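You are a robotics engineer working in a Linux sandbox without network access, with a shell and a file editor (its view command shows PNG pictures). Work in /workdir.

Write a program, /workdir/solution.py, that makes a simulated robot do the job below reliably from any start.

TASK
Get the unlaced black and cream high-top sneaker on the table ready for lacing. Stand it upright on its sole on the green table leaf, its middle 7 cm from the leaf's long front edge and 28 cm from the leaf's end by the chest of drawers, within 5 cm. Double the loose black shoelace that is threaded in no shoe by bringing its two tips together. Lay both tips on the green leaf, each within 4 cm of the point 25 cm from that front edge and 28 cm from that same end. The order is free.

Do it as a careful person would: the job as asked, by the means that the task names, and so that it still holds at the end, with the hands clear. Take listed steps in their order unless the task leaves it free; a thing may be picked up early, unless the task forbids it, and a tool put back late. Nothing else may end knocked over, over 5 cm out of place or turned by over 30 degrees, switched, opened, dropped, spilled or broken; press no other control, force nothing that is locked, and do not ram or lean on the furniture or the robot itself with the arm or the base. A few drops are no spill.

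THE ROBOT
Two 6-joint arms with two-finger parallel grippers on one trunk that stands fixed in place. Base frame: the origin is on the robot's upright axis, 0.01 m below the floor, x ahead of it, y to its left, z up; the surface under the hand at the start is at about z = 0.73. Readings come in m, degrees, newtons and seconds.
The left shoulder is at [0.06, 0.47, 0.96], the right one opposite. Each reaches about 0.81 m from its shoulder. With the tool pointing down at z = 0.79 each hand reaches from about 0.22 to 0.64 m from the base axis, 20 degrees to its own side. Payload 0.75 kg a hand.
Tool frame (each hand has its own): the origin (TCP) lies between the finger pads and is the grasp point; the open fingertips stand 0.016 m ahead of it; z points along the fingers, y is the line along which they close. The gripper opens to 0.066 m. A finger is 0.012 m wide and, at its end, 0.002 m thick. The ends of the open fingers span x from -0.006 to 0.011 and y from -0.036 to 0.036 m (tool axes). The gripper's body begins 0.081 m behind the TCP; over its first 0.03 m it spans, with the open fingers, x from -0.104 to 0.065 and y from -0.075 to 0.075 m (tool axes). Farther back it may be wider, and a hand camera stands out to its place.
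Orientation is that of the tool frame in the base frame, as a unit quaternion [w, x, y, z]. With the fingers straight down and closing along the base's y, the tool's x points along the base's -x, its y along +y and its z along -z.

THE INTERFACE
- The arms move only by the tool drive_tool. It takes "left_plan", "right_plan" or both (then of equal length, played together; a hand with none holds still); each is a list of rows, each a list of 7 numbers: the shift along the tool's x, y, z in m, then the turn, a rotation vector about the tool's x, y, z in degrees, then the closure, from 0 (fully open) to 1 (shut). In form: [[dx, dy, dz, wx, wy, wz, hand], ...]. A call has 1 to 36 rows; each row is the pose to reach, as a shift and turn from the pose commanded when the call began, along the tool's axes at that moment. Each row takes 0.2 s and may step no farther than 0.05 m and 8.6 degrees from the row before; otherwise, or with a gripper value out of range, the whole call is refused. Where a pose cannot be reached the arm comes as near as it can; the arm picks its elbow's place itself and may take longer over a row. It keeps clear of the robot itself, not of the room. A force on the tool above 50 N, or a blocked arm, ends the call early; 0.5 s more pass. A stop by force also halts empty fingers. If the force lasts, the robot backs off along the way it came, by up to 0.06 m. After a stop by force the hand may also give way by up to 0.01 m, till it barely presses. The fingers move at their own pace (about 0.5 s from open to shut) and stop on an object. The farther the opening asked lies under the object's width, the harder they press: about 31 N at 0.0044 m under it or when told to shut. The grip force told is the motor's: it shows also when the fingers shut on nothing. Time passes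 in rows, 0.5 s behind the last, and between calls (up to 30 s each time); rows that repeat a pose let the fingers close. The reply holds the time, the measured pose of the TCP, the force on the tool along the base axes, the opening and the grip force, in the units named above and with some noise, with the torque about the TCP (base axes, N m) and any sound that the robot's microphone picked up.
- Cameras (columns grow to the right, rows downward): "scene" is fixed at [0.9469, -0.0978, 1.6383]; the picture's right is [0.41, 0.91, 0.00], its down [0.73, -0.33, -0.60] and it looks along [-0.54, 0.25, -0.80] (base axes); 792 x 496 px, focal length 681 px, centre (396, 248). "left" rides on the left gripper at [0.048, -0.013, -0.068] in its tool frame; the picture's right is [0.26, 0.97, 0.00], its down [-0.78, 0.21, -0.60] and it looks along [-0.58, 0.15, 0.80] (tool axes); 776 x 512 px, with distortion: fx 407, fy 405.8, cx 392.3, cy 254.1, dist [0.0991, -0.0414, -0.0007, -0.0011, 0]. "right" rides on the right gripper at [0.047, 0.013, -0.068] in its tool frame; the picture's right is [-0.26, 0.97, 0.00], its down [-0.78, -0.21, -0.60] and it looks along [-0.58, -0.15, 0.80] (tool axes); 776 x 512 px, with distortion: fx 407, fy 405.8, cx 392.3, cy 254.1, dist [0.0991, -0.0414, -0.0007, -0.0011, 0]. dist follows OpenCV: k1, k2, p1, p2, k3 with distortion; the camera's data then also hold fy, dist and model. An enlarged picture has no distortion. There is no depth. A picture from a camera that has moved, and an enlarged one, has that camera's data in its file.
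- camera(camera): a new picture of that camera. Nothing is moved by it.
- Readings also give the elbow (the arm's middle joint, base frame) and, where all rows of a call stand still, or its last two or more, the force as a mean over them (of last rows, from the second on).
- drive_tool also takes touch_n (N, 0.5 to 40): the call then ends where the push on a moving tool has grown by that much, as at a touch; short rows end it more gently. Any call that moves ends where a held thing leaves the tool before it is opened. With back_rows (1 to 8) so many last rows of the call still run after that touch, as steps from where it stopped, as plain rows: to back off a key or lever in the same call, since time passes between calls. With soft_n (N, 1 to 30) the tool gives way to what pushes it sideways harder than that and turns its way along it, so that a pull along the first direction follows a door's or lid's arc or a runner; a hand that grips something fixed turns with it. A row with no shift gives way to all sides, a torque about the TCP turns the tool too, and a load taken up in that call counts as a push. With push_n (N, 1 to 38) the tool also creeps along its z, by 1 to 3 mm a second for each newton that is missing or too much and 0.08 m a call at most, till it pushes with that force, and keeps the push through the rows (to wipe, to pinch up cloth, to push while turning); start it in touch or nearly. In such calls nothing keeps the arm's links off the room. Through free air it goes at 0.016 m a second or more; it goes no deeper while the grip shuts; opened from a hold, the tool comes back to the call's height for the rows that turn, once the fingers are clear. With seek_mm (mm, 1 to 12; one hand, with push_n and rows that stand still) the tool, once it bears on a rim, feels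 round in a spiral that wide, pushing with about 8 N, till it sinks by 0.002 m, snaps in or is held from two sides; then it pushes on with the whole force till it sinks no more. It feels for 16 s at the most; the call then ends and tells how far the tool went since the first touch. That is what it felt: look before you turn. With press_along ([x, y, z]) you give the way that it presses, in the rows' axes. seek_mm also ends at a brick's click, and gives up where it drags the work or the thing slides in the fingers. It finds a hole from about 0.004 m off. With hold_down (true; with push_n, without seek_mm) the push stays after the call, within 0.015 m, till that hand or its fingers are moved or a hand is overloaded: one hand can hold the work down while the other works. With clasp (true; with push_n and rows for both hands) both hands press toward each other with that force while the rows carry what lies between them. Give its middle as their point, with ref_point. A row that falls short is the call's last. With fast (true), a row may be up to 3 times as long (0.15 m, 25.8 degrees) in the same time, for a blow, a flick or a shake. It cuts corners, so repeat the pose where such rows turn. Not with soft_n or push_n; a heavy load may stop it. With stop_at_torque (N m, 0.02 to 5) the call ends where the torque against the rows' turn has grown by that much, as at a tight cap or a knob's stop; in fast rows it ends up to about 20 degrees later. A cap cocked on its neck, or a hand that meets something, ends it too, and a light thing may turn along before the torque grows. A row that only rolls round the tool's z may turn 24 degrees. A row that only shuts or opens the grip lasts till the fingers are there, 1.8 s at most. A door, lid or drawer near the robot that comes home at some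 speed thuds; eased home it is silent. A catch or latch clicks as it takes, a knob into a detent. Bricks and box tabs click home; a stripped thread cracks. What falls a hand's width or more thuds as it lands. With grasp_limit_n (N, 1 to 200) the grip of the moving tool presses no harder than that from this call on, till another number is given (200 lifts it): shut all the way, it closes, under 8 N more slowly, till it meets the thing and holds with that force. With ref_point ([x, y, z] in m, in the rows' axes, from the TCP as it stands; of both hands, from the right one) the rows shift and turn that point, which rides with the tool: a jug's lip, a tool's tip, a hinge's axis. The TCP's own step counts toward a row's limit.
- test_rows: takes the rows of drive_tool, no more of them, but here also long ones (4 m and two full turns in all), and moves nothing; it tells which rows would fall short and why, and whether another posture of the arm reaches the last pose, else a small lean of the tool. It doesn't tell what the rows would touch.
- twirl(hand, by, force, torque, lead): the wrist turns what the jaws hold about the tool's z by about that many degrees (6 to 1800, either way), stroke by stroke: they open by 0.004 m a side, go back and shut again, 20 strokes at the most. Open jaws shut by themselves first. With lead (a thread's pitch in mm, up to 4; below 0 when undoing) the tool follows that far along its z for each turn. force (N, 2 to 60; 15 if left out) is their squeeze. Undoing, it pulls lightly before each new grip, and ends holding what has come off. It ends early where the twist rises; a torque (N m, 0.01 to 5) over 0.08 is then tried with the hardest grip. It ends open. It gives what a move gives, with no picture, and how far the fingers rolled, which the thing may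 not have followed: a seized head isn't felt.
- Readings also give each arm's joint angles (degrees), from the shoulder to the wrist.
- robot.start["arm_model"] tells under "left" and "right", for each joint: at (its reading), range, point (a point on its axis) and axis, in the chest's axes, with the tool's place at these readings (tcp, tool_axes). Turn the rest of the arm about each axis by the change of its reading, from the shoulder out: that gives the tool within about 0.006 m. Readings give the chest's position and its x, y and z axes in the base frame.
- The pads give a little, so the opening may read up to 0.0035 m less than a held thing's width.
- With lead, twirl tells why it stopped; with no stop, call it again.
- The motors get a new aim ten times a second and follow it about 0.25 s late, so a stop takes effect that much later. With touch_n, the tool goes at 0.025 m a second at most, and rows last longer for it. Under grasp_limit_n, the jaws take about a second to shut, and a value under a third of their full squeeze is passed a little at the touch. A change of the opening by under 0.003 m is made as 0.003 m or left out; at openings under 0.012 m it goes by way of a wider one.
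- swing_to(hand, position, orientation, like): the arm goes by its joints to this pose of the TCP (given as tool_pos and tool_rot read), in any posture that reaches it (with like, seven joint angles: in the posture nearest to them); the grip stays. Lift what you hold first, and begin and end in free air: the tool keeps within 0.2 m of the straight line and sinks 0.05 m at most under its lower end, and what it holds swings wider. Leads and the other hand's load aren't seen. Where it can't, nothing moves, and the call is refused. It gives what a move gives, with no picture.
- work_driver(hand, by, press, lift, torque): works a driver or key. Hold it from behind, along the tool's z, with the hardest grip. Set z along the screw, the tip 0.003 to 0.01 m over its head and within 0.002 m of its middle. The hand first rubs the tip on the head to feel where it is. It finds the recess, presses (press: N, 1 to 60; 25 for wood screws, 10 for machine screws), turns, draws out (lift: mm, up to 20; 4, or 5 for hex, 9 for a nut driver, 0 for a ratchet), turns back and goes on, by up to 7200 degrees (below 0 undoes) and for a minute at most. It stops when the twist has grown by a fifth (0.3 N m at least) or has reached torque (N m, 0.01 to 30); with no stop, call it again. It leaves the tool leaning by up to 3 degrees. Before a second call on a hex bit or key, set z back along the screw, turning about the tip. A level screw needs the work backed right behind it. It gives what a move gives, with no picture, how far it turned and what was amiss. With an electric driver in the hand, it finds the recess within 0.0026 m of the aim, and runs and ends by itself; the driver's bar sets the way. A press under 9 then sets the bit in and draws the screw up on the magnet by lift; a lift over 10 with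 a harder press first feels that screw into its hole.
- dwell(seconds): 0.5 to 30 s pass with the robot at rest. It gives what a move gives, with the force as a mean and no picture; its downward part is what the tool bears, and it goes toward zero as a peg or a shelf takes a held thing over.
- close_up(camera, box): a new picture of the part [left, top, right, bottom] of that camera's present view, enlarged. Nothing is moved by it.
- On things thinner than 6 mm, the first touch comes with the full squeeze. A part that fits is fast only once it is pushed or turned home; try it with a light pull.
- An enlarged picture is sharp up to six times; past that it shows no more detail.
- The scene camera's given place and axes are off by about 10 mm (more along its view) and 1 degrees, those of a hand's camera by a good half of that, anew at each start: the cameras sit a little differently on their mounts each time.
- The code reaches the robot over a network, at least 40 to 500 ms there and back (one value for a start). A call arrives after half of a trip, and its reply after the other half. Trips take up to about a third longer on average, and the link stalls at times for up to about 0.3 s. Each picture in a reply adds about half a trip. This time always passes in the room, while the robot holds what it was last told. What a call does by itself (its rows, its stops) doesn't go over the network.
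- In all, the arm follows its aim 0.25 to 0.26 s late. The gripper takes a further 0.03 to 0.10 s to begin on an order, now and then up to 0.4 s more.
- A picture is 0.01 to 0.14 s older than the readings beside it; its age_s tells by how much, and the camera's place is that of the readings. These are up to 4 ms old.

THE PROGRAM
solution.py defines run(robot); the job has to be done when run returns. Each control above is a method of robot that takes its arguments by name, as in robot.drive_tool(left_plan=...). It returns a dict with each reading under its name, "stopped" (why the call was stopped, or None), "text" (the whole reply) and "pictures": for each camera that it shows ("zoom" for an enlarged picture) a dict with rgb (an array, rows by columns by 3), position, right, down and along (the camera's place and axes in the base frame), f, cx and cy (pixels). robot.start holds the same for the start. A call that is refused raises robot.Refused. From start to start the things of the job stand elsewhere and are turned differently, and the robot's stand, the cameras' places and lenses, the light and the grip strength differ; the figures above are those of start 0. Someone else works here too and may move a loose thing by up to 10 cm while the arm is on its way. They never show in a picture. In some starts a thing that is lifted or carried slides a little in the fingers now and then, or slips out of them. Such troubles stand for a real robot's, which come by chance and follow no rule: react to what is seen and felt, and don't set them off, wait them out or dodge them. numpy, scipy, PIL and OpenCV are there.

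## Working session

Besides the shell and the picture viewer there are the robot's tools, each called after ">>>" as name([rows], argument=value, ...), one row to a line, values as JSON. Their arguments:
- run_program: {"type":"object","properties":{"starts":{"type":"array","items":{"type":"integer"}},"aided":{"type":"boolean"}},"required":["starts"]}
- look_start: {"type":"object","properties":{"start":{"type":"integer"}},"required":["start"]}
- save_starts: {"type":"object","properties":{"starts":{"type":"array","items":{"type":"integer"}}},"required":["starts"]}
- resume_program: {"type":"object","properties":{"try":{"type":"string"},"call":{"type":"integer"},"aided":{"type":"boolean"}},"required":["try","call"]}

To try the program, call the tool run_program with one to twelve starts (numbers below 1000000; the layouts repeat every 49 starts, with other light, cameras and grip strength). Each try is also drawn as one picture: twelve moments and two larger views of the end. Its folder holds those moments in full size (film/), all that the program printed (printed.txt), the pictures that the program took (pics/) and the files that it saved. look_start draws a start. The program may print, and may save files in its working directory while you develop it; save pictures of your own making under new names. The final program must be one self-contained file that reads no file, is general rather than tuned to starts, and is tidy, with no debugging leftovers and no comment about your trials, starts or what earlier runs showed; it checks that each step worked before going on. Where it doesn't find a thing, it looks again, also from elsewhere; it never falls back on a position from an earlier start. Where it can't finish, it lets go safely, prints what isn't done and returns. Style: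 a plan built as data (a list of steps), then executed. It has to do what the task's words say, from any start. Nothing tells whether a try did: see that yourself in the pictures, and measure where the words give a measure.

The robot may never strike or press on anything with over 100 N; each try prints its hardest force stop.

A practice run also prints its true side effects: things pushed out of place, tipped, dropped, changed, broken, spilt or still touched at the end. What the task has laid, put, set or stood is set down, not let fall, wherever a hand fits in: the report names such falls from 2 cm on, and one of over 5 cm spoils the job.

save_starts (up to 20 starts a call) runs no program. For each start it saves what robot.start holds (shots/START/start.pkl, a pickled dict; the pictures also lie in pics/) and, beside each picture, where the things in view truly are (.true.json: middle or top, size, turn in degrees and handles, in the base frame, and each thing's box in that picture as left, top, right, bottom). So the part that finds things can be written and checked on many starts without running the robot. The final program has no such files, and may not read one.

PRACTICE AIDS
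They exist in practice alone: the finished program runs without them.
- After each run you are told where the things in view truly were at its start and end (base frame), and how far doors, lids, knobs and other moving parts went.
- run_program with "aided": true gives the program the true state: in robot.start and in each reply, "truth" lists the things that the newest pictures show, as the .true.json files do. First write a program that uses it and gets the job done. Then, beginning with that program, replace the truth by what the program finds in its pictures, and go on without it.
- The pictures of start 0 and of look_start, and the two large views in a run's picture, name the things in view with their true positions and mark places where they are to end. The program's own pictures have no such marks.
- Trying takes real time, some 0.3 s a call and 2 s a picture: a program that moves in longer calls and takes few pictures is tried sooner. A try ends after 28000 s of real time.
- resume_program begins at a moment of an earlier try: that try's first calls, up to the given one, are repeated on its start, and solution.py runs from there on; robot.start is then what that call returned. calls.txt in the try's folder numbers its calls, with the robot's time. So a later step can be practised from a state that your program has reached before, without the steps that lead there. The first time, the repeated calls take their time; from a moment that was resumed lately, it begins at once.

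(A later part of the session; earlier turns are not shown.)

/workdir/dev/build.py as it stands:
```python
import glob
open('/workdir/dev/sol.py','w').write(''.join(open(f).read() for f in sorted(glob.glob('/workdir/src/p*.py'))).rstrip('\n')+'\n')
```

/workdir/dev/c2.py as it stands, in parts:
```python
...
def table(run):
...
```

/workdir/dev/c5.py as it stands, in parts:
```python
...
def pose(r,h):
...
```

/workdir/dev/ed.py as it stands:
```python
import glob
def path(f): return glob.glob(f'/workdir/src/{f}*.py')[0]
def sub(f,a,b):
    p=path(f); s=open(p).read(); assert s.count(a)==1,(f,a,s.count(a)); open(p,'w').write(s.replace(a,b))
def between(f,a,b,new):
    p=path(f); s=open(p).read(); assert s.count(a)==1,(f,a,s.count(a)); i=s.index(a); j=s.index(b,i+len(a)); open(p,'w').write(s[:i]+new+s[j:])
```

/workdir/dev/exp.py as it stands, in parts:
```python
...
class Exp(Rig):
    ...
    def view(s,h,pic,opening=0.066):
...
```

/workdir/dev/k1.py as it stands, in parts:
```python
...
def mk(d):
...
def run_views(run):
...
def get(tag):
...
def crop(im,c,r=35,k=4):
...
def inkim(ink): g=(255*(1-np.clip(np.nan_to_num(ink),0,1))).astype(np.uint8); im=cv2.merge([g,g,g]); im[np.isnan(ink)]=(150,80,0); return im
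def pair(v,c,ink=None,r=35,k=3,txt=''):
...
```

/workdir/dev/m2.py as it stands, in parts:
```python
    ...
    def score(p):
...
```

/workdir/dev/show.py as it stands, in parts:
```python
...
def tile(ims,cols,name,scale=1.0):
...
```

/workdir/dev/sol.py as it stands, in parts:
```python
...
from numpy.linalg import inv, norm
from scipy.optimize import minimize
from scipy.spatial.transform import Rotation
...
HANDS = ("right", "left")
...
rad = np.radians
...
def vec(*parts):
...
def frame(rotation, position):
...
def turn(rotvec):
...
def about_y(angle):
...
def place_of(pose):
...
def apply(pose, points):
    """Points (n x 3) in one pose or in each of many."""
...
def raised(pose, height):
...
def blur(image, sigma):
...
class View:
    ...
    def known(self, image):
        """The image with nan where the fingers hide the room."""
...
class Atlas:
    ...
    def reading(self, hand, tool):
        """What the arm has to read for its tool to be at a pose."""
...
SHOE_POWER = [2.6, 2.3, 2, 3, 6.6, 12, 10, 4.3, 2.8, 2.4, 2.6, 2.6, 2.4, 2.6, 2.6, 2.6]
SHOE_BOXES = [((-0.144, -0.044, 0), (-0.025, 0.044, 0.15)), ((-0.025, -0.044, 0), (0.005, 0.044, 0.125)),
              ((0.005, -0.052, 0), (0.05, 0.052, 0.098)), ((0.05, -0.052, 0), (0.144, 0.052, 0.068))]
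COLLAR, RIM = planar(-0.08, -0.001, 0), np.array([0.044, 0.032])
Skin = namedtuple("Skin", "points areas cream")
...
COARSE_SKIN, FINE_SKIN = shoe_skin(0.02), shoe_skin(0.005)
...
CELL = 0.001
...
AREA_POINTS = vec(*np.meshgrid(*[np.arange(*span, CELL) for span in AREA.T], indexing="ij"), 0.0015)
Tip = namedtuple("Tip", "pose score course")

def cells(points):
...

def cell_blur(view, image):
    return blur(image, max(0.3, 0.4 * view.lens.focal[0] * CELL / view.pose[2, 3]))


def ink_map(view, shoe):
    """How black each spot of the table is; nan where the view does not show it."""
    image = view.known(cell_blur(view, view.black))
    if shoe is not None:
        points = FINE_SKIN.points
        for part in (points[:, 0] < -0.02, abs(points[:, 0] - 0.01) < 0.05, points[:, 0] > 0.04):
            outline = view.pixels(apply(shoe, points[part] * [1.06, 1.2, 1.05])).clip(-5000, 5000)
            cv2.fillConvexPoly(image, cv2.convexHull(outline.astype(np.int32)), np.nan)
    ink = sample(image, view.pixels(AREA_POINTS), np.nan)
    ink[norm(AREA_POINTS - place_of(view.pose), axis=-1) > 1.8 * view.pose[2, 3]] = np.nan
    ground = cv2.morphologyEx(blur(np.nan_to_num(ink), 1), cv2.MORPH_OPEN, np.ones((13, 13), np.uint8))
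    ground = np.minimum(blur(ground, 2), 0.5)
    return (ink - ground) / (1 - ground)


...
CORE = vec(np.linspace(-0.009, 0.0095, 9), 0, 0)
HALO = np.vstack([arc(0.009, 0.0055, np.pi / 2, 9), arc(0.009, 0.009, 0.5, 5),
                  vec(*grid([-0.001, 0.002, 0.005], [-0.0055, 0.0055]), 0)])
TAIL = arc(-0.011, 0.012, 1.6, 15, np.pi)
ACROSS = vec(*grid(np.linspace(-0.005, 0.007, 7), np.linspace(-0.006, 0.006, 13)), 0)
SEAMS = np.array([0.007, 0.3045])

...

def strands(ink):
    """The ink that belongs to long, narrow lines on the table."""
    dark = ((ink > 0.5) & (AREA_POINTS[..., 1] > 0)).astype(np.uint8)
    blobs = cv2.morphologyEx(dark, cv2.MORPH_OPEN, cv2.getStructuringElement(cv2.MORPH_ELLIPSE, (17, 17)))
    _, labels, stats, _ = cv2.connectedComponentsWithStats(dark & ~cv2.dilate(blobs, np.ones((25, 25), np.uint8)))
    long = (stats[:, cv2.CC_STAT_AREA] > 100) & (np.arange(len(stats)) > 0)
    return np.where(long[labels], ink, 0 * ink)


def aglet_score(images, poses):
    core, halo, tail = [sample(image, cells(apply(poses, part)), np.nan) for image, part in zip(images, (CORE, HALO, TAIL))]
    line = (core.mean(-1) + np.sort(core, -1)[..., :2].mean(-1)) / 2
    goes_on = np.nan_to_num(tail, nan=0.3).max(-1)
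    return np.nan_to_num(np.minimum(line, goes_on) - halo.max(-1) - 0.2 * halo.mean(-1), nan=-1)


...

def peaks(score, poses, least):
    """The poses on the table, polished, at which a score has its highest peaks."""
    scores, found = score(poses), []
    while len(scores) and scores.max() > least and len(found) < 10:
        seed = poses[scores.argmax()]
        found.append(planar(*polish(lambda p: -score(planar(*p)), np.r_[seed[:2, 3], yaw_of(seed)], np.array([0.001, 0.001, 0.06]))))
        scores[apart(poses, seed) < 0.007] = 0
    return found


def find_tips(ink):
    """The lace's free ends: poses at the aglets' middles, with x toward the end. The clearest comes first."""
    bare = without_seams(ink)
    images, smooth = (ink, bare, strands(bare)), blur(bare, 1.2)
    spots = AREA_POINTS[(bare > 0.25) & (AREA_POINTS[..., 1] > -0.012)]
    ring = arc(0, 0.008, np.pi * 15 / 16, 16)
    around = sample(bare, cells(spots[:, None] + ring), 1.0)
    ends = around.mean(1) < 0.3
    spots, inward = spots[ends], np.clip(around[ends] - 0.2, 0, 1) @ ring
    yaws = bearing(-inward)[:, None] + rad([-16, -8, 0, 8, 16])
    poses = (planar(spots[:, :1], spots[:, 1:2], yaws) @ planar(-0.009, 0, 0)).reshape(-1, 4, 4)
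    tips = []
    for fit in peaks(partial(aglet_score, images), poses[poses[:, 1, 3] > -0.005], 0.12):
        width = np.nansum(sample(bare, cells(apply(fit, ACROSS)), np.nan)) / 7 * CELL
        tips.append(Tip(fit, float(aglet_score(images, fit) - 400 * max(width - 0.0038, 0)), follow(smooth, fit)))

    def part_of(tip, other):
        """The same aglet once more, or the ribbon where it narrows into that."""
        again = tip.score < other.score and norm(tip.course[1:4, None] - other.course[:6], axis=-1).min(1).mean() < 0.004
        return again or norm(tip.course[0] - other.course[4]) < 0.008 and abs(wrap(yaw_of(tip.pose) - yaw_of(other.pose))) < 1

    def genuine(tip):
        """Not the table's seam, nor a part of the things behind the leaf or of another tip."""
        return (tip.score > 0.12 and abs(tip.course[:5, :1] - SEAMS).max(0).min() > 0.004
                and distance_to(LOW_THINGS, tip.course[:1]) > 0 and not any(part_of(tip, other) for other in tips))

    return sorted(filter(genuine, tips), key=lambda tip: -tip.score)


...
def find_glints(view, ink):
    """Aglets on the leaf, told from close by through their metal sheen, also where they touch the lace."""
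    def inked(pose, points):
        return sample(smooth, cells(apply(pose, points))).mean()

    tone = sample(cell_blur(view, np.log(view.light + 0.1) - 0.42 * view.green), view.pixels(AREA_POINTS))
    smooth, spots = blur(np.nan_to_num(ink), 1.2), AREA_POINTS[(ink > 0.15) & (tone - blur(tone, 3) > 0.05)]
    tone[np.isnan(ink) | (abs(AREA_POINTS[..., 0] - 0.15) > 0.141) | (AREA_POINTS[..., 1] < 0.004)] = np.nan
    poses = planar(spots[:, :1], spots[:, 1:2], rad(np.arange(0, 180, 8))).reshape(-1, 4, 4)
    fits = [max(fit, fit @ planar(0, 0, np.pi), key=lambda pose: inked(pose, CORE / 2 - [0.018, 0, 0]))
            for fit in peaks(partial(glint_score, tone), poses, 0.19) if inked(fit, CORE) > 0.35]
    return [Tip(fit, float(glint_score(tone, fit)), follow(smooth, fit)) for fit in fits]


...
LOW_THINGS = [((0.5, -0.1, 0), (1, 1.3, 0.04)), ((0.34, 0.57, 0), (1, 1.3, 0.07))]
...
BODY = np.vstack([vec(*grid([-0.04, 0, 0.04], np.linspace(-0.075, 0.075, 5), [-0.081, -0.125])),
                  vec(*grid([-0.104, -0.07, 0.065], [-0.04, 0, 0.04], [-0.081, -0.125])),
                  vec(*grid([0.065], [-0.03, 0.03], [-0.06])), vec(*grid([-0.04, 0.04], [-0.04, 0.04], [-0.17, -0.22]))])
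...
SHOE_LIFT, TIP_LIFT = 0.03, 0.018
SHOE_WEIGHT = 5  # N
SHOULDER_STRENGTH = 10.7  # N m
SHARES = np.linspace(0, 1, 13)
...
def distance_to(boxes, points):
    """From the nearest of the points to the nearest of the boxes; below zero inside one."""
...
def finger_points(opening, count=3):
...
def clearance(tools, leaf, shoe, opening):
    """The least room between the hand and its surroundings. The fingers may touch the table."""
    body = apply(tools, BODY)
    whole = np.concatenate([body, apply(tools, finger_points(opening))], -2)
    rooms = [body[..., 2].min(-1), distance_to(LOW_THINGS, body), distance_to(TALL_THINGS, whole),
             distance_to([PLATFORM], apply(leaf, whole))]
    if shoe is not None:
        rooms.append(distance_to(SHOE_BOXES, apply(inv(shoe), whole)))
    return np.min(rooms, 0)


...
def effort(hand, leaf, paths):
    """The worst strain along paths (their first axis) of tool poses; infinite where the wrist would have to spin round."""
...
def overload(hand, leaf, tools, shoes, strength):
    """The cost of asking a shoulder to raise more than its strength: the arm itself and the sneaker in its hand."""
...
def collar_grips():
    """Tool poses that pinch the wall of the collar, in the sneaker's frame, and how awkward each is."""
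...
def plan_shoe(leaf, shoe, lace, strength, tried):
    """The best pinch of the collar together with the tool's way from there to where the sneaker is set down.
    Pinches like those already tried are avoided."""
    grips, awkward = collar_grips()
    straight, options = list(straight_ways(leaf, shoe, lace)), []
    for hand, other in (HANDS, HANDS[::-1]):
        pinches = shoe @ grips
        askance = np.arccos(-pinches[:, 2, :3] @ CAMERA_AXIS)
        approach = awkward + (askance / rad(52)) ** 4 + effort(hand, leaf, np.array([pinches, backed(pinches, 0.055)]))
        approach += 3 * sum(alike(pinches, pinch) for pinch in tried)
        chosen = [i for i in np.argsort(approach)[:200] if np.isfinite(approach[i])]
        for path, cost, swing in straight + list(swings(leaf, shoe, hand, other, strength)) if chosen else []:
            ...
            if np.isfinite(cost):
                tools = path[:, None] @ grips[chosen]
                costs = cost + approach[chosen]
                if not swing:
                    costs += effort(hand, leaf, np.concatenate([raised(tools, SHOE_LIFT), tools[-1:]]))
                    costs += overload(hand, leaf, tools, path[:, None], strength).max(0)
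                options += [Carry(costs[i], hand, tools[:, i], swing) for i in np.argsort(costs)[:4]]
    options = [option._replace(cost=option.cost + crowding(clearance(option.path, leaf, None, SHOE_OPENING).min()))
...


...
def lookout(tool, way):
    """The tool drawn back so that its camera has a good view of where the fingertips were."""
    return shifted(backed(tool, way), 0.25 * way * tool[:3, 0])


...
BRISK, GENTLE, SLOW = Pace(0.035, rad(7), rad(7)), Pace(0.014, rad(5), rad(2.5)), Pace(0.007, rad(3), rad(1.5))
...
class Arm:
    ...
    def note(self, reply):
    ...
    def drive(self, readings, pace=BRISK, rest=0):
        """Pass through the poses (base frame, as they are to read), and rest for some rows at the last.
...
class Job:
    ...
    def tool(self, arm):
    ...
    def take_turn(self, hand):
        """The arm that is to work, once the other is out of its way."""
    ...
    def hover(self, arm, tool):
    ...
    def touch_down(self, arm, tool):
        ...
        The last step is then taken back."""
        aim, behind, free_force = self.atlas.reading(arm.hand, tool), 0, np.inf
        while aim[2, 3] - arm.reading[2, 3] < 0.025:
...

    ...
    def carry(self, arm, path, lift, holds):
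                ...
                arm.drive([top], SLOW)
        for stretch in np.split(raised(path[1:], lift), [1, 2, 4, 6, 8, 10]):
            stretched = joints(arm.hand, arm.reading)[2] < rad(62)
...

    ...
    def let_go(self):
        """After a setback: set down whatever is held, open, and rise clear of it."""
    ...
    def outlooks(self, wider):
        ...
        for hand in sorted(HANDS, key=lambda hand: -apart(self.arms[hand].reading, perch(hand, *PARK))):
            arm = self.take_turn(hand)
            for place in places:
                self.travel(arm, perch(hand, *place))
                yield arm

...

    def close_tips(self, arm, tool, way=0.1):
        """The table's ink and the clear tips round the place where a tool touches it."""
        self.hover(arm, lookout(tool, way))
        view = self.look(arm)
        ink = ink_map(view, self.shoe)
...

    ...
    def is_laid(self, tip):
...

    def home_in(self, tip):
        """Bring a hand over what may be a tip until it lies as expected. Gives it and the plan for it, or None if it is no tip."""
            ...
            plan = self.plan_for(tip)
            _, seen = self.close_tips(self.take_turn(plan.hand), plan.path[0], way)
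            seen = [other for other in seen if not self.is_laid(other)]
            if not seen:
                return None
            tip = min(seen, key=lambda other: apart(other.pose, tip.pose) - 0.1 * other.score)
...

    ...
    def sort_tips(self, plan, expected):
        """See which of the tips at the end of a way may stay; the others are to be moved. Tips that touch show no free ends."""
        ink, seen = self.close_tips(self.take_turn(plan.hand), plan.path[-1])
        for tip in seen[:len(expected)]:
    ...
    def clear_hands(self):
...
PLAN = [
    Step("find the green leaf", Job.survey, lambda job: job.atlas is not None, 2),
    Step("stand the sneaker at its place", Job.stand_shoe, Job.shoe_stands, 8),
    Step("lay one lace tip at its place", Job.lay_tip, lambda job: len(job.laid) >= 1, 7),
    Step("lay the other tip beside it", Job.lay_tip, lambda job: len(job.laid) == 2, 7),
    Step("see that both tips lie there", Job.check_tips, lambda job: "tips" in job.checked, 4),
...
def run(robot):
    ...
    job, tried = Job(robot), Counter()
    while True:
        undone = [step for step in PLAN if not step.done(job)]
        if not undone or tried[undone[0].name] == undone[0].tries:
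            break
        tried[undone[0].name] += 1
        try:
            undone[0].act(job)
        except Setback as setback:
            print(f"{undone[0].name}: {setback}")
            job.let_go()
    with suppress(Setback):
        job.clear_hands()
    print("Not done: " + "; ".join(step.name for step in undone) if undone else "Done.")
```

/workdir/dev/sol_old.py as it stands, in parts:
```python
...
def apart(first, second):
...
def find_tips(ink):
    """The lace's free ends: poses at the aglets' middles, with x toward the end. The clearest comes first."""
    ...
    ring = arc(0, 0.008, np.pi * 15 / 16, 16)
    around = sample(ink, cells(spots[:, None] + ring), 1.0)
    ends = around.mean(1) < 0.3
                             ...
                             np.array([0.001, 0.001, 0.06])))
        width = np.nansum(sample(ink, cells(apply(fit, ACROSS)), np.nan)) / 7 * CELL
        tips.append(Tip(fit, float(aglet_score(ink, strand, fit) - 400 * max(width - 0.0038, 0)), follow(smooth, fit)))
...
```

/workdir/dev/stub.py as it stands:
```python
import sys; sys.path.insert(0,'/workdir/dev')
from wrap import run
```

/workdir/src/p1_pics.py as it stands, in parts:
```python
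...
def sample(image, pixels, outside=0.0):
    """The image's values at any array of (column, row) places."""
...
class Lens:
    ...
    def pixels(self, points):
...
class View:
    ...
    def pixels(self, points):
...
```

View /workdir/dev/out/a.png

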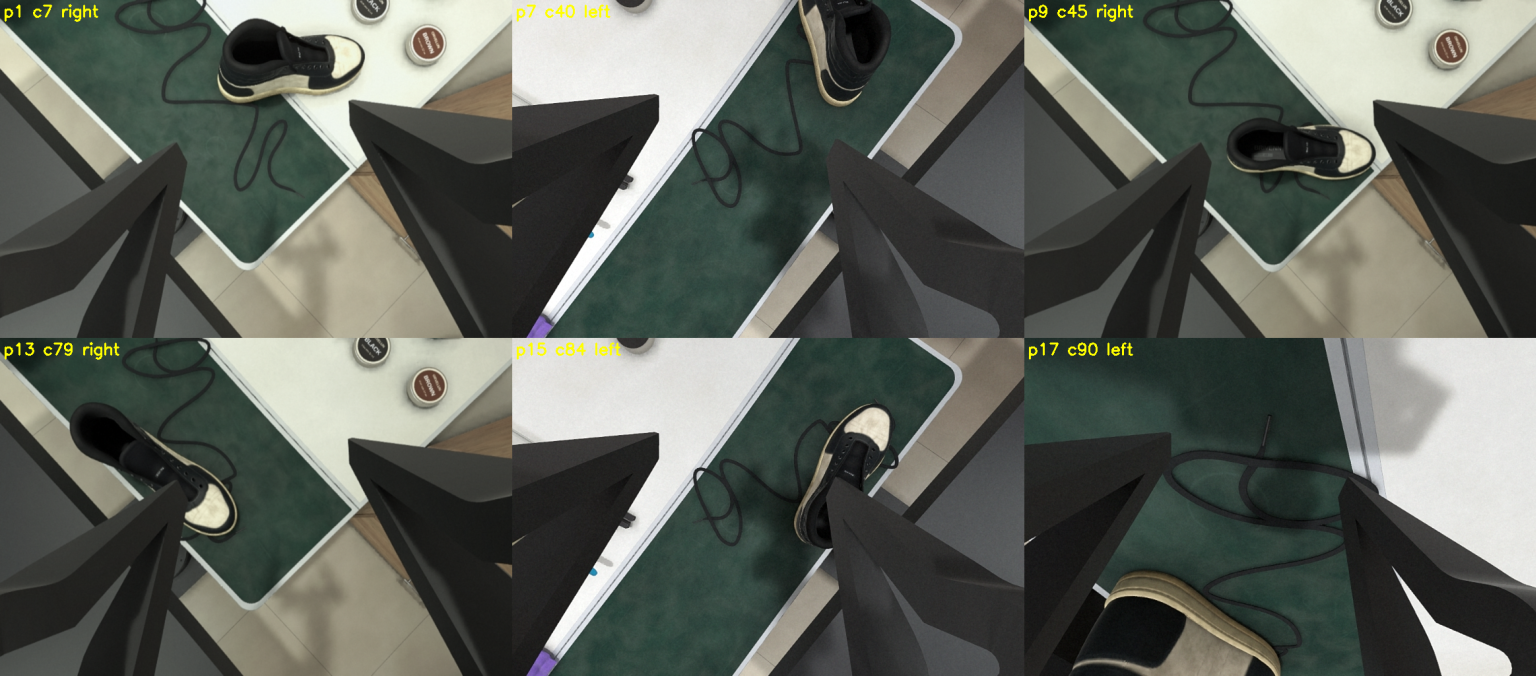

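```bash
cd /workdir/dev; cat > c11.py <<'E'
import sys,glob,re,numpy as np
def P(s): return [float(a) for a in re.match(r'\((.*),(.*),(.*)\|(.*)\)',s).groups()]
rows=[]
for d in sorted(sum([glob.glob(f'/workdir/runs/{a}*/') for a in sys.argv[1:]],[])):
    for l in open(d+'diag.txt'):
        t,l=l.strip().split('] ',1); w=l.split(); tt=float(t.split()[1][:-1])
        if w[0]=='plan_shoe' and w[1]!='SETBACK': ht=w[4]
        if w[0]=='grip' and w[1]!='SETBACK': g=P(w[3]); t0=tt; o=float(w[2])*1000
        if w[0]=='carried': c=P(w[1])
        if w[0]=='peek' and len(w)>3:
            s=P(w[2].split('t')[0]); tilt=float(w[2].split('t')[1])
            if w[1]=='pinch':
                a=np.radians(s[3]); dx,dy=g[0]-s[0],g[1]-s[1]; rel=(dx*np.cos(a)+dy*np.sin(a),-dx*np.sin(a)+dy*np.cos(a),g[2],(g[3]-s[3]+90)%180-90); s0=s
            elif w[1]=='carried': rows.append((rel[0],f"{d.split('/')[-2].replace('_start',':'):7} pinch x{rel[0]:.0f} y{rel[1]:.0f} z{rel[2]:.0f} yaw{rel[3]:.0f} ht{ht} o{o:.0f}>{w[3][1:3]} lift {c[2]-g[2]:.0f} centre {s[2]-76:.0f} tilt {tilt:.0f} {tt-t0:.0f}s"))
for r in sorted(rows): print(r[1])
E
python3 c11.py 023 025 026
```

```text
026:6   pinch x-124 y2 z116 yaw89 ht5 o26>25 lift 27 centre 30 tilt 2 10s
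026:6   pinch x-123 y6 z117 yaw82 ht5 o33>32 lift 26 centre 27 tilt 2 10s
025:36  pinch x-122 y-6 z112 yaw-84 ht5 o26>25 lift 31 centre 31 tilt 1 13s
026:0   pinch x-121 y-8 z113 yaw-83 ht5 o25>24 lift 31 centre 30 tilt 1 16s
023:28  pinch x-121 y-6 z114 yaw-90 ht5 o26>26 lift 29 centre 33 tilt 3 12s
025:17  pinch x-121 y-3 z114 yaw-89 ht5 o22>22 lift 29 centre 33 tilt 2 12s
026:12  pinch x-121 y-7 z114 yaw-88 ht5 o28>28 lift 29 centre 31 tilt 3 11s
023:48  pinch x-120 y-7 z112 yaw-89 ht5 o25>24 lift 30 centre 34 tilt 2 14s
025:3   pinch x-119 y-16 z117 yaw-87 ht5 o29>28 lift 28 centre 26 tilt 1 13s
025:4   pinch x-119 y-12 z117 yaw-87 ht13 o26>20 lift 27 centre 28 tilt 9 15s
025:47  pinch x-118 y-19 z121 yaw-90 ht18 o37>25 lift 22 centre 29 tilt 6 18s
026:9   pinch x-116 y1 z115 yaw-82 ht5 o25>24 lift 29 centre 31 tilt 1 10s
025:7   pinch x-115 y0 z112 yaw-89 ht5 o29>29 lift 32 centre 32 tilt 0 11s
025:9   pinch x-115 y6 z114 yaw88 ht5 o28>25 lift 29 centre 35 tilt 3 10s
026:14  pinch x-114 y-4 z112 yaw88 ht12 o36>32 lift 31 centre 43 tilt 8 13s
025:21  pinch x-112 y7 z114 yaw89 ht13 o33>26 lift 30 centre 32 tilt 3 15s
023:35  pinch x-96 y31 z120 yaw16 ht5 o10>10 lift 36 centre 41 tilt 5 19s
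023:18  pinch x-94 y-33 z123 yaw-4 ht13 o14>15 lift 31 centre -1 tilt 0 21s
026:12  pinch x-92 y35 z123 yaw4 ht5 o12>13 lift 36 centre 0 tilt 0 19s
025:45  pinch x-91 y-35 z122 yaw-13 ht13 o11>10 lift 29 centre 33 tilt 1 12s
025:2   pinch x-91 y30 z123 yaw-1 ht24 o17>15 lift 30 centre 25 tilt 6 14s
026:8   pinch x-89 y-33 z120 yaw-13 ht13 o12>12 lift 31 centre 26 tilt 3 14s
026:45  pinch x-86 y-32 z122 yaw-4 ht19 o15>14 lift 30 centre 16 tilt 10 12s
023:41  pinch x-85 y-32 z122 yaw-3 ht19 o15>14 lift 30 centre 14 tilt 10 13s
023:10  pinch x-83 y-44 z121 yaw4 ht5 o13>11 lift 29 centre 26 tilt 2 21s
025:33  pinch x-83 y-30 z123 yaw-4 ht19 o13>12 lift 31 centre 17 tilt 10 14s
026:33  pinch x-83 y-28 z122 yaw-6 ht19 o13>12 lift 31 centre 18 tilt 10 13s
023:1   pinch x-82 y-32 z117 yaw-14 ht8 o10>9. lift 36 centre 35 tilt 3 15s
026:13  pinch x-82 y29 z123 yaw16 ht24 o16>14 lift 29 centre 33 tilt 7 13s
026:32  pinch x-82 y36 z123 yaw-6 ht5 o13>12 lift 28 centre 25 tilt 4 22s
023:24  pinch x-81 y32 z122 yaw-9 ht13 o13>12 lift 29 centre 18 tilt 7 20s
026:11  pinch x-78 y-39 z120 yaw-2 ht8 o12>11 lift 32 centre 15 tilt 9 13s
023:28  pinch x-77 y39 z121 yaw-2 ht5 o11>10 lift 30 centre 32 tilt 6 21s
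026:5   pinch x-76 y-33 z120 yaw-3 ht13 o12>11 lift 38 centre 25 tilt 9 15s
```

```bash
cd /workdir/dev; grep -n "^5[5-9]\|^ *5[5-9]" ../runs/026_start33/calls.txt | cut -c1-150; cat > ../solution.py <<'E'
import sys; sys.path.insert(0,'/workdir/dev')
from sol import *
class A(Arm):
    def __init__(s,robot,hand):
        s.robot,s.hand=robot,hand; s.closure=1.0; s.lead=np.zeros(6); s.note(robot.start)
def run(robot):
    hand=min(HANDS,key=lambda h:robot.start[h+'_opening']); arm=A(robot,hand)
    def peek(tag):
        r=robot.camera(camera='scene'); t=[t for t in r['truth'] if t['name']=='high-top sneaker'][0]
        print(tag,round(t['centre'][2]*1000),t['tilt'],round(arm.reading[2,3]*1000),arm.opening); return t
    t=peek('pinch'); yaw=rad(t['yaw']); axis=vec(np.sin(yaw),-np.cos(yaw),0)
    top=raised(arm.reading,0.03)
    arm.drive([top],SLOW); arm.drive([top],SLOW); peek('lift')
    for a in (6,12):
        arm.drive([frame(turn(axis*rad(a))@top[:3,:3],place_of(top))],SLOW); peek(a)
        robot.dwell(seconds=8); peek('wait')
E
```

```text
55:55 117.0 s drive_tool
56:56 118.2 s drive_tool
57:57 119.5 s drive_tool
58:58 120.7 s drive_tool
59:59 121.9 s drive_tool
```

>>> resume_program(try="026_start33", call=61, aided=true)

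```text
start 33: the program ran to its end; ended at 148 s after 12 calls; force stops 0; side effects: hightop is still touched; picture: runs/027_start33/film.png
truly, at the start (base frame, m): high-top sneaker middle [0.566, -0.038, 0.799], turned -29.0 degrees; table front leaf top [0.364, 0.323, 0.723], turned -87.0 degrees; lace tip middle [0.461, 0.253, 0.725], turned 59.0 degrees; lace tip middle [0.423, -0.239, 0.725], turned -73.0 degrees; shoelace middle [0.429, 0.042, 0.725]; left-foot high-top tongue middle [0.569, -0.04, 0.812], turned to -0.6 degrees (shut -14.0, open 5.0); brass wire brush middle [0.643, 0.356, 0.737], turned 13.0 degrees; brass wire brush middle [0.648, 0.338, 0.728], turned 11.0 degrees; scrubbing brush middle [0.641, 0.399, 0.741], turned 12.0 degrees; steel wire brush middle [0.645, 0.373, 0.728], turned 12.0 degrees; toothbrush middle [0.616, 0.444, 0.762], turned 12.0 degrees
truly, at the end (base frame, m): high-top sneaker middle [0.44, -0.131, 0.826], turned -33.0 degrees; table front leaf top [0.364, 0.323, 0.723], turned -87.0 degrees; lace tip middle [0.461, 0.253, 0.725], turned 59.0 degrees; lace tip middle [0.426, -0.239, 0.725], turned -62.0 degrees; left-foot high-top tongue middle [0.443, -0.132, 0.837], turned to -1.5 degrees (shut -14.0, open 5.0); shoelace middle [0.425, 0.041, 0.725]
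truly, parts that move: left-foot high-top tongue turns from -14 (shut) to 5 (open) degrees: -0.6 at the start, -1.5 to -0.6 on the way, -1.5 at the end
pinch 802 0 848 0.0131
lift 815 10 877 0.0128
6 820 6 876 0.0128
wait 815 9 876 0.0128
12 826 4 877 0.0128
wait 826 4 877 0.0128
```

```bash
cd /workdir/dev; cp stub.py ../solution.py; OMP_NUM_THREADS=1 python3 k0.py; cat > k9.py <<'E'
from k1 import *
from scipy.ndimage import median_filter
def depth(v):
    light=np.log(sample(cell_blur(v,v.light),v.pixels(AREA_POINTS),1.0)+0.1)
    return cv2.morphologyEx(light,cv2.MORPH_BLACKHAT,np.ones((13,13),np.uint8))
def unseamed(v,ink):
    d=depth(v); ink=ink.copy()
    for seam in SEAMS:
        band=abs(AREA_POINTS[:,0,0]-seam)<0.005
        usual=median_filter(np.where(np.isnan(ink[band]),0,d[band]).max(0),151)
        ink[band]=np.minimum(ink[band],np.clip((d[band]-1.1*usual)/0.3,0,1))
    return ink,d,usual
if __name__=='__main__':
    ims=[]
    for tag,c in [('026_start32:3',.5),('026_start32:23',.5),('026_start32:28',.5),('026_start32:43',.5),('026_start32:44',.5),('026_start32:60',.04),('026_start32:1',.04),('026_start32:2',.04),('026_start32:3',.04),('026_start32:4',.04),('026_start32:63',.28)]:
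        v=get(tag)
        if v is None: continue
        ink=ink_map(v,v.true); u,d,us=unseamed(v,ink); c=[0.3,c]; print(tag,us[int(c[1]*1000+40)])
        ims.append(np.vstack([pair(v,c,ink,r=40,k=2),crop(inkim(d/1.5),c,40,2),crop(inkim(u),c,40,2)]))
    tile(ims,len(ims),'out/a.png')
E
python3 k9.py
```

```text
[15, 16, 19, 14, 14, 37, 29, 23, 20, 22, 16, 18]
026_start32:3 0.288617
026_start32:23 0.41175598
026_start32:44 0.53522
026_start32:60 0.43266797
026_start32:1 0.36457825
026_start32:2 0.3503307
026_start32:3 0.2270838
026_start32:4 0.23954225
026_start32:63 0.5324855
```

View /workdir/dev/out/a.png

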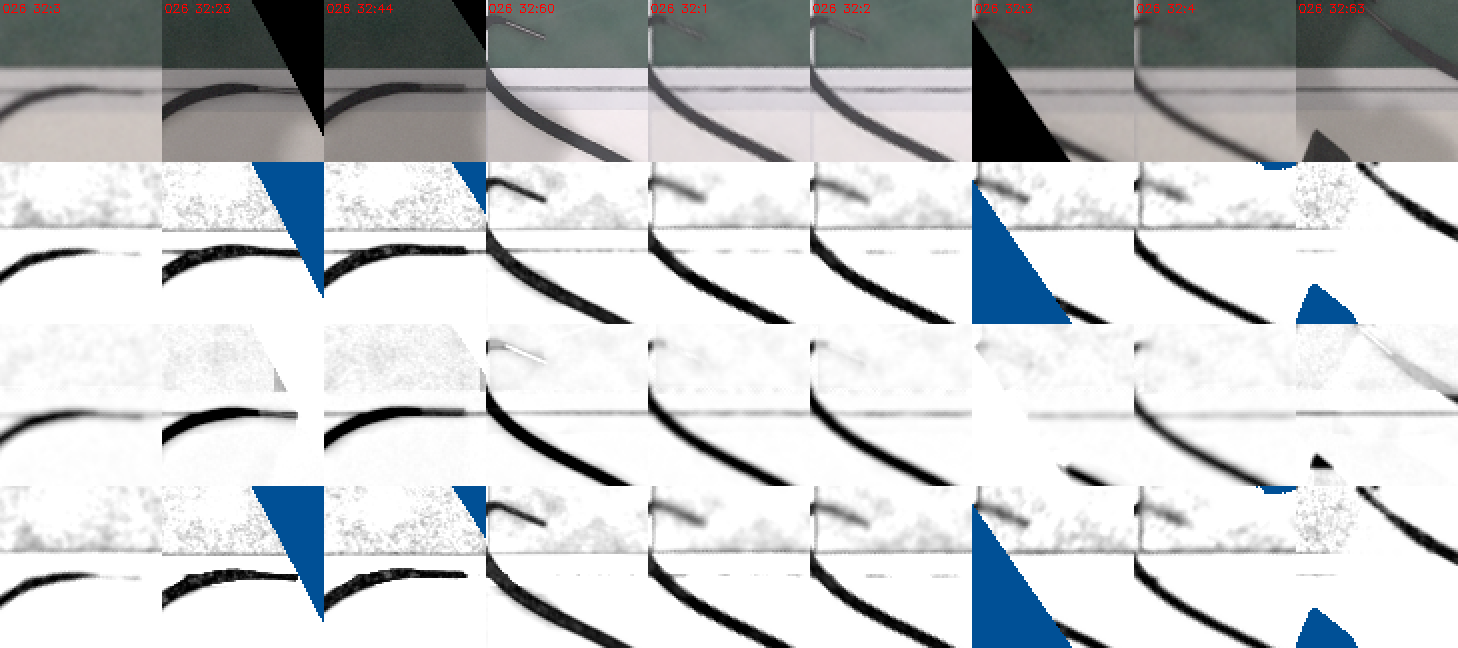

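```bash
cd /workdir/dev; cat > e2.py <<'E'
from ed import *
between('p3','SEAMS = np.array','def strands(ink)','\n\n')
sub('p3','Tip = namedtuple','SEAMS = (0.007, 0.3045)\nTip = namedtuple')
between('p3','def cell_blur','def ink_map','''def from_above(view, image):
    """An image laid out on the table's cells."""
    sigma = max(0.3, 0.4 * view.lens.focal[0] * CELL / view.pose[2, 3])
    return sample(blur(image, sigma), view.pixels(AREA_POINTS))


def without_seams(view, ink):
    """Along the table's seams, only the ink that is darker than these usually are."""
    darkness = cv2.morphologyEx(np.log(from_above(view, view.light) + 0.1), cv2.MORPH_BLACKHAT, np.ones((13, 13), np.uint8))
    for seam in SEAMS:
        band = abs(AREA_POINTS[..., 0] - seam) < 0.005
        usual = median_filter((darkness * (band & np.isfinite(ink))).max(0), 151)
        ink = np.where(band, np.minimum(ink, np.maximum(darkness - 1.15 * usual, 0) / 0.3), ink)
    return ink


''')
between('p3','    image = view.known(cell_blur','\n\ndef arc','''    shown = view.free.astype(np.float32)
    if shoe is not None:
        points = FINE_SKIN.points
        for part in (points[:, 0] < -0.02, abs(points[:, 0] - 0.01) < 0.05, points[:, 0] > 0.04):
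            outline = view.pixels(apply(shoe, points[part] * [1.06, 1.2, 1.05])).clip(-5000, 5000)
            cv2.fillConvexPoly(shown, cv2.convexHull(outline.astype(np.int32)), 0)
    near = norm(AREA_POINTS - place_of(view.pose), axis=-1) < 1.8 * view.pose[2, 3]
    ink = np.where(near & (sample(shown, view.pixels(AREA_POINTS)) > 0.99), from_above(view, view.black), np.nan)
    ground = cv2.morphologyEx(blur(np.nan_to_num(ink), 1), cv2.MORPH_OPEN, np.ones((13, 13), np.uint8))
    ground = np.minimum(blur(ground, 2), 0.5)
    return without_seams(view, (ink - ground) / (1 - ground))
''')
sub('p0','from scipy.optimize','from scipy.ndimage import median_filter\nfrom scipy.optimize')
sub('p3','''    bare = without_seams(ink)
    images, smooth = (ink, bare, strands(bare)), blur(bare, 1.2)
    spots = AREA_POINTS[(bare > 0.25)''','''    score, smooth = partial(aglet_score, ink, strands(ink)), blur(ink, 1.2)
    spots = AREA_POINTS[(ink > 0.25)''')
sub('p3','around = sample(bare,','around = sample(ink,')
sub('p3','peaks(partial(aglet_score, images), poses','peaks(score, poses')
sub('p3','np.nansum(sample(bare,','np.nansum(sample(ink,')
sub('p3','float(aglet_score(images, fit) -','float(score(fit) -')
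sub('p3','''def aglet_score(images, poses):
    core, halo, tail = [sample(image, cells(apply(poses, part)), np.nan) for image, part in zip(images, (CORE, HALO, TAIL))]
''','''def aglet_score(ink, lace, poses):
    core, halo, tail = [sample(image, cells(apply(poses, part)), np.nan) for image, part in ((ink, CORE), (ink, HALO), (lace, TAIL))]
''')
between('p3','        """Not the table\'s seam, nor','\n    return sorted(filter','''        """No part of the things behind the leaf or of another tip."""
        return tip.score > 0.12 and distance_to(LOW_THINGS, tip.course[:1]) > 0 and not any(part_of(tip, other) for other in tips)
''')
sub('p3','tone = sample(cell_blur(view, np.log(view.light + 0.1) - 0.42 * view.green), view.pixels(AREA_POINTS))','tone = from_above(view, np.log(view.light + 0.1) - 0.42 * view.green)')
between('p2','SHOE_BOXES = ','COLLAR, RIM','''SHOE_BOXES = [((first, -width, 0), (last, width, height)) for first, last, width, height in 0.001 * np.array(
    [[-144, -125, 32, 145], [-125, -25, 44, 150], [-25, 5, 44, 125], [5, 50, 52, 98], [50, 115, 52, 68], [115, 144, 38, 52]])]
''')
sub('p4','''    """The least room between the hand and its surroundings. The fingers may touch the table."""
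    body = apply(tools, BODY)
    whole = np.concatenate([body, apply(tools, finger_points(opening))], -2)
''','''    """The least room between the hand and its surroundings. The fingers may touch the table and graze the sneaker."""
    body, fingers = apply(tools, BODY), apply(tools, finger_points(opening))
    whole = np.concatenate([body, fingers], -2)
''')
sub('p4','''        rooms.append(distance_to(SHOE_BOXES, apply(inv(shoe), whole)))
''','''        rooms += [distance_to(SHOE_BOXES, apply(inv(shoe), part)) + spare for part, spare in ((body, 0), (fingers, 0.008))]
''')
sub('p4','''    grips, awkward = collar_grips()
''','''    grips, awkward = collar_grips()
    toe_up = frame(about_y(-TOE_DROOP * abs(grips[:, 1, 1])) @ grips[:, :3, :3], place_of(grips))
''')
sub('p4','''                tools = path[:, None] @ grips[chosen]
                costs = cost + approach[chosen]
                if not swing:
                    costs += effort(hand, leaf, np.concatenate([raised(tools, SHOE_LIFT), tools[-1:]]))
                    costs += overload(hand, leaf, tools, path[:, None], strength).max(0)
''','''                tools = np.array([pinches[chosen], *path[:, None] @ toe_up[chosen], path[-1] @ grips[chosen]])
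                costs = cost + approach[chosen]
                if not swing:
                    costs += effort(hand, leaf, np.concatenate([raised(tools, SHOE_LIFT), tools[-1:]]))
                    costs += overload(hand, leaf, tools, tools @ inv(grips[chosen]), strength).max(0)
''')
sub('p4','SHOE_WEIGHT = 5  # N\n','TOE_DROOP = rad(12)  # in a pinch of the collar\'s side\nSHOE_WEIGHT = 5  # N\n')
sub('p6','np.split(raised(path[1:], lift), [1, 2, 4, 6, 8, 10])','np.split(raised(path[1:], lift), [1, *range(2, len(path) - 1, 2)])')
sub('p6','tool), 0, np.inf','tool), 0, 12')
sub('p4','0.25 * way * tool[:3, 0]','0.35 * way * tool[:3, 0]')
sub('p6','''            _, seen = self.close_tips(self.take_turn(plan.hand), plan.path[0], way)
            seen = [other for other in seen if not self.is_laid(other)]
            if not seen:
''','''            seen = self.loose_tips(plan, way) or self.loose_tips(plan, 0.16)
            if not seen:
''')
sub('p6','''    def home_in(self, tip):''','''    def loose_tips(self, plan, way):
        return [tip for tip in self.close_tips(plan.hand, plan.path[0], way)[1] if not self.is_laid(tip)]

    def home_in(self, tip):''')
sub('p6','def close_tips(self, arm, tool, way=0.1):','def close_tips(self, hand, tool, way=0.1):')
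sub('p6','''        self.hover(arm, lookout(tool, way))
''','''        arm = self.take_turn(hand)
        self.hover(arm, lookout(tool, way))
''')
sub('p6','self.close_tips(self.take_turn(plan.hand), plan.path[-1])','self.close_tips(plan.hand, plan.path[-1])')
between('p6','    while True:\n        undone','if undone else "Done.")','''    while True:
        step = next((step for step in PLAN if not step.done(job)), None)
        if step is None or tried[step.name] == step.tries:
            break
        tried[step.name] += 1
        try:
            step.act(job)
        except Setback as setback:
            print(f"{step.name}: {setback}")
            job.let_go()
    with suppress(Setback):
        job.clear_hands()
    undone = [step.name for step in PLAN if not step.done(job)]
    print("Not done: " + "; ".join(undone) ''')
E
cp sol.py sol_old.py; python3 e2.py && python3 build.py; time OMP_NUM_THREADS=1 python3 k2.py 021; cat u4.py u9.py
```

```text
253 [0.   0.32 0.48 0.66 0.77] [0.3]
[-0.47718626 -0.27597268] [2.89436052 2.61325613]
from u1 import *
from multiprocessing import Pool
np.set_printoptions(precision=2,suppress=True,linewidth=200)
lace=np.zeros(AREA_POINTS.shape[:2],np.float32)
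def tilt(T): return round(np.degrees(np.arccos(min(1,-T[2,2]))))
def one(s):
    L=true_leaf(s); Sh=true_shoe(s); Sh[2,3]=0; t=time.time(); out=f'{s}'; G0,aw=collar_grips()
    for k in range(3):
        try:
            p=plan_shoe(L,Sh,lace,SHOULDER_STRENGTH); G=inv(Sh)@p.path[0]; E=p.path[-1]@inv(G); e=np.degrees(joints(p.hand,L@p.path)[:,2]); i=abs(G0-G).sum((1,2)).argmin()
            out+=f" | {p.hand[0]} {p.cost:.0f} aw{aw[i]:.0f} g{G[0,3]*1000:.0f},{G[1,3]*1000:.0f},{G[2,3]*1000:.0f} t{tilt(G)} e{e[0]:.0f}/{e.min():.0f} L{np.sqrt(overload(p.hand,L,p.path[0],Sh,0))*0.25:.1f} {'SW' if p.swing else ''}>{E[0,3]:.2f},{E[1,3]:.2f},{np.degrees(yaw_of(E)):.0f} by{np.degrees(np.unwrap(yaw_of(p.path@inv(G)))[-1]-yaw_of(Sh)):.0f}"
        except Setback as e: out+=f' {e}'; break
        Sh=E
        if E[0,3]<0.112: break
    return out+f' {time.time()-t:.0f}s'
if __name__=='__main__':
    for o in Pool(4).map(one,[int(a) for a in sys.argv[1:]] or range(49)): print(o)
from u1 import *
def P(T): return f"({T[0,3]*1000:.0f},{T[1,3]*1000:.0f}|{np.degrees(yaw_of(T)):.0f})"
for s in range(49):
    L=true_leaf(s); out=''; bad=0
    for T in true_tips(s):
        T[2,3]=0; tip=Tip(T,1,apply(T,vec(0.012-STRIDE*np.arange(5),0,0))); out+=' '+P(T)
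        for h in (-1,1):
            try: p=plan_tip(L,planar(0.08,0.28,h*np.pi/2),T,goal_for(tip,[]).pose); out+=f' {p.hand[0]}{p.cost:.0f}'; bad+=p.cost>4
            except Setback: out+=' X'; bad+=1
    if bad or len(true_tips(s))<2: print(s,out)
real	0m46.744s
user	1m2.106s
sys	0m7.130s
```

```bash
cd /workdir/dev; cat > k10.py <<'E'
from k1 import *
import sol_old
from multiprocessing import Pool
def one(run):
    out=[]
    for d in [d for d in run_views(run) if d['pose'][2,3]>0.35][:8]:
        v=mk(d); row=[]
        for m in (sol_old,sol):
            ink=m.ink_map(v,v.true); found=m.find_tips(ink)
            vis=[T for T,t in v.tips if not np.isnan(sample(ink,cells(apply(T,CORE*2)),np.nan)).any()]
            row+=[len(vis),sum(any(apart(f.pose,T)<0.016 for f in found) for T in vis),sum(f.score*min(len(f.course)/12,1)>0.2 and not any(apart(f.pose,T)<0.04 for T,t in v.tips) for f in found)]
        out.append(row)
    return out
if __name__=='__main__':
    R=sum(Pool(2).map(one,[f[8:-4] for f in sorted(glob.glob('/tmp/tv/*.pkl')) if f[8:]>='023']),[]); print(len(R),np.sum(R,0))
E
export OMP_NUM_THREADS=1; python3 k10.py; sed -i 's/SHOULDER_STRENGTH)/SHOULDER_STRENGTH,[])/' u4.py; python3 u4.py | sed 's/ aw[0-9]*//g; s/ L[0-9.]*//g' | cut -c1-150
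```

```text
252 [395 309  21 395 315  38]
0 | l 1 g-126,2,113 t5 e70/70 >0.07,0.28,-90 by-78 3s
1 | r 13 g-93,30,125 t36 e30/0 SW>0.12,0.36,-161 by24 | l 1 g-126,2,113 t5 e50/50 >0.07,0.28,-90 by71 4s
2 | r 7 g-82,33,122 t13 e42/18 SW>0.14,0.27,-157 by20 | l 3 g-80,-35,122 t8 e61/56 >0.08,0.28,-90 by67 3s
3 | r 1 g-126,2,113 t5 e80/80 >0.09,0.28,90 by2 2s
4 | r 1 g-126,-3,113 t13 e64/64 >0.07,0.28,90 by-7 2s
5 | l 9 g-90,-32,124 t30 e34/6 SW>0.19,0.18,175 by-12 | r 2 g-126,-4,113 t5 e44/44 >0.08,0.28,90 by-85 3s
6 | r 9 g-88,-32,123 t24 e31/0 SW>0.28,0.29,-79 by16 | l 2 g-126,2,113 t5 e67/67 >0.09,0.28,-82 by-3 3s
7 | r 16 g-88,-32,134 t42 e28/0 SW>0.20,0.30,-92 by20 | l 0 g-126,2,113 t5 e64/64 >0.07,0.28,-90 by2 2s
8 | r 5 g-123,-6,113 t18 e64/64 >0.07,0.28,90 by5 2s
9 | r 8 g-96,-30,122 t18 e33/26 SW>0.24,0.25,-41 by16 | l 1 g-126,2,113 t5 e77/77 >0.07,0.28,-90 by-49 5s
10 | l 8 g-123,4,113 t18 e35/35 SW>0.23,0.10,-111 by-12 | r 4 g-74,-35,122 t8 e61/37 >0.08,0.28,90 by-159 5s
11 | r 25 g-90,29,135 t49 e22/0 SW>0.19,0.35,-160 by16 | l 1 g-80,-35,122 t8 e62/54 >0.07,0.28,-90 by70 3s
12 | l 10 g-99,-29,122 t24 e32/31 SW>0.13,0.17,-148 by-20 | r 3 g-94,-34,121 t13 e58/41 >0.07,0.28,90 by-122 4s
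13 | r 4 g-70,33,124 t30 e72/72 >0.07,0.28,90 by31 2s
14 | l 3 g-123,-3,113 t12 e66/66 >0.07,0.28,-90 by-75 3s
15 | r 3 g-80,30,122 t7 e58/58 >0.07,0.28,90 by2 2s
16 | r 7 g-123,1,113 t12 e33/33 SW>0.26,0.29,34 by8 | l 1 g-126,-4,113 t5 e56/52 >0.07,0.28,90 by56 3s
17 | l 14 g-95,30,127 t42 e30/0 SW>0.16,0.26,62 by-24 | r 0 g-126,-4,113 t5 e65/65 >0.07,0.28,90 by28 2s
18 | r 14 g-80,26,122 t13 e30/30 SW>0.16,0.42,145 by20 | l 5 g-91,-35,124 t19 e60/41 >0.07,0.28,-90 by125 3s
19 | l 17 g-100,28,134 t42 e27/0 SW>0.19,0.13,69 by-20 | r 0 g-126,2,113 t5 e80/66 >0.07,0.28,90 by21 2s
20 | l 15 g-81,-33,125 t36 e27/0 SW>0.17,0.18,122 by-20 | r 0 g-126,-4,113 t5 e68/68 >0.07,0.28,90 by-32 4s
21 | l 2 g-126,1,113 t13 e62/62 >0.09,0.28,-86 by-2 2s
22 | r 13 g-59,27,123 t30 e26/26 SW>0.19,0.39,125 by20 | l 2 g-88,33,123 t13 e63/39 >0.07,0.28,90 by-35 3s
23 | r 10 g-84,34,123 t24 e31/31 SW>0.23,0.39,65 by12 | l 1 g-83,33,122 t5 e66/33 >0.07,0.28,90 by25 4s
24 | r 4 g-123,-6,113 t18 e65/65 >0.07,0.28,90 by-0 2s
25 | r 6 g-126,-1,113 t8 e39/39 SW>0.17,0.38,121 by16 | l 5 g-76,34,123 t13 e65/42 >0.07,0.28,-90 by149 2s
26 | r 8 g-99,-33,123 t24 e32/0 SW>0.25,0.29,-71 by16 | l 1 g-126,2,113 t5 e76/76 >0.09,0.28,-86 by-15 3s
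27 | l 7 g-78,-35,122 t13 e32/32 SW>0.21,0.08,-87 by-16 | r 3 g-126,2,113 t5 e48/48 >0.07,0.28,90 by177 4s
28 | r 10 g-61,27,122 t24 e33/33 SW>0.21,0.37,123 by20 | l 4 g-88,33,123 t13 e60/35 >0.08,0.28,90 by-33 3s
29 | l 17 g-93,27,126 t37 e25/0 SW>0.24,0.18,61 by-20 | r 0 g-126,2,113 t5 e82/82 >0.07,0.28,90 by29 4s
30 | r 12 g-81,31,125 t36 e36/0 SW>0.17,0.34,-133 by16 | l 0 g-126,2,113 t5 e68/68 >0.07,0.28,-90 by43 4s
31 | r 2 g-123,1,113 t12 e67/67 >0.07,0.28,90 by90 1s
32 | l 9 g-126,7,114 t13 e34/34 SW>0.12,0.11,-142 by-24 | r 2 g-126,-4,113 t5 e41/39 >0.07,0.28,90 by-128 3s
33 | l 7 g-123,-3,113 t12 e31/31 SW>0.21,0.14,-44 by-12 | r 2 g-126,2,113 t5 e62/62 >0.07,0.28,90 by134 4s
34 | r 0 g-126,2,113 t5 e84/84 >0.07,0.28,90 by40 2s
35 | l 10 g-96,-30,122 t18 e33/31 SW>0.15,0.13,-151 by-24 | r 3 g-68,32,121 t8 e55/37 >0.07,0.28,90 by-119 3s
36 | r 17 g-77,31,134 t42 e24/0 SW>0.18,0.35,-133 by16 | l 0 g-126,2,113 t5 e59/59 >0.07,0.28,-90 by43 3s
37 | r 8 g-85,-35,122 t19 e39/21 SW>0.17,0.31,-60 by28 | l 0 g-126,2,113 t5 e75/75 >0.07,0.28,-90 by-30 3s
38 | r 7 g-126,-1,113 t8 e41/41 SW>0.16,0.39,114 by28 | l 4 g-77,30,122 t24 e79/50 >0.07,0.28,90 by-24 3s
39 | l 7 g-70,-32,124 t30 e67/67 >0.07,0.28,-90 by-19 2s
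40 | r 7 g-126,-1,113 t8 e37/37 SW>0.14,0.39,119 by28 | l 4 g-76,34,123 t24 e78/47 >0.07,0.28,90 by-29 3s
41 | r 8 g-123,-6,113 t18 e36/36 SW>0.22,0.40,109 by16 | l 3 g-97,-33,122 t19 e71/41 >0.09,0.28,86 by-23 3s
42 | r 7 g-75,33,122 t19 e39/39 SW>0.22,0.39,81 by12 | l 2 g-71,33,121 t13 e62/40 >0.07,0.28,90 by9 3s
43 | l 3 g-123,1,113 t12 e67/67 >0.09,0.28,-90 by-2 1s
44 | r 1 g-126,-3,113 t13 e63/63 >0.07,0.28,90 by3 2s
45 | r 5 g-123,-3,113 t12 e62/62 >0.09,0.28,82 by1 2s
46 | l 7 g-126,5,114 t8 e34/34 SW>0.16,0.14,-133 by-28 | r 4 g-74,-35,122 t8 e57/35 >0.07,0.28,90 by-137 3s
47 | r 7 g-126,-1,113 t8 e41/41 SW>0.19,0.45,123 by24 | l 6 g-83,33,122 t5 e41/0 SW>0.14,0.40,115 by-8 | r 1 g-126,2,113 t5 e66/66 >0.09,0.28,90 by-25
48 | r 11 g-90,30,124 t30 e27/0 SW>0.13,0.36,-166 by20 | l 1 g-126,2,113 t5 e58/58 >0.07,0.28,-90 by76 3s
```

```bash
cd /workdir/dev; python3 - <<'E'
from ed import *
sub('p4','*path[:, None] @ toe_up[chosen],','*path[:, None] @ (grips if swing else toe_up)[chosen],')
E
python3 build.py; cat > k11.py <<'E'
from k1 import *
from multiprocessing import Pool
def one(run):
    out=[]
    for d in [d for d in run_views(run) if d['pose'][2,3]>0.35][:8]:
        v=mk(d); ink=ink_map(v,v.true)
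        out+=[(f.score,P(f.pose),pair(v,place_of(f.pose),ink,txt=f' {f.score:.2f}',k=2)) for f in find_tips(ink) if f.score*min(len(f.course)/12,1)>0.2 and not any(apart(f.pose,T)<0.04 for T,t in v.tips)]
    return out
if __name__=='__main__':
    R=sorted(sum(Pool(2).map(one,[f[8:-4] for f in sorted(glob.glob('/tmp/tv/*.pkl')) if f[8:]>='023']),[]),key=lambda r:-r[0]); print(*[f'{r[1]}{r[0]:.2f}' for r in R]); tile([r[2] for r in R[:20]],10,'out/a.png')
E
OMP_NUM_THREADS=1 python3 k11.py
```

```text
(12,204|87)0.67 (12,150|87)0.65 (12,115|88)0.56 (12,442|-87)0.54 (12,623|-87)0.53 (13,76|87)0.53 (12,429|-87)0.52 (321,359|170)0.51 (13,496|-95)0.51 (12,371|-94)0.49 (13,351|-95)0.48 (12,113|87)0.47 (12,11|94)0.45 (12,434|-94)0.43 (13,97|87)0.42 (12,116|88)0.40 (12,18|87)0.40 (13,538|-87)0.39 (12,123|94)0.38 (12,96|87)0.37 (12,424|-87)0.34 (322,357|180)0.34 (316,359|-177)0.32 (13,529|-95)0.29 (12,159|86)0.29 (29,2|7)0.27 (16,500|-109)0.27 (31,1|8)0.25 (5,3|-56)0.24 (196,309|-164)0.22 (293,308|-95)0.22 (294,476|-87)0.21 (296,382|-123)0.21 (13,58|-86)0.20 (294,509|87)0.20 (293,427|94)0.20 (426,455|110)0.20 (14,501|-91)0.20
```

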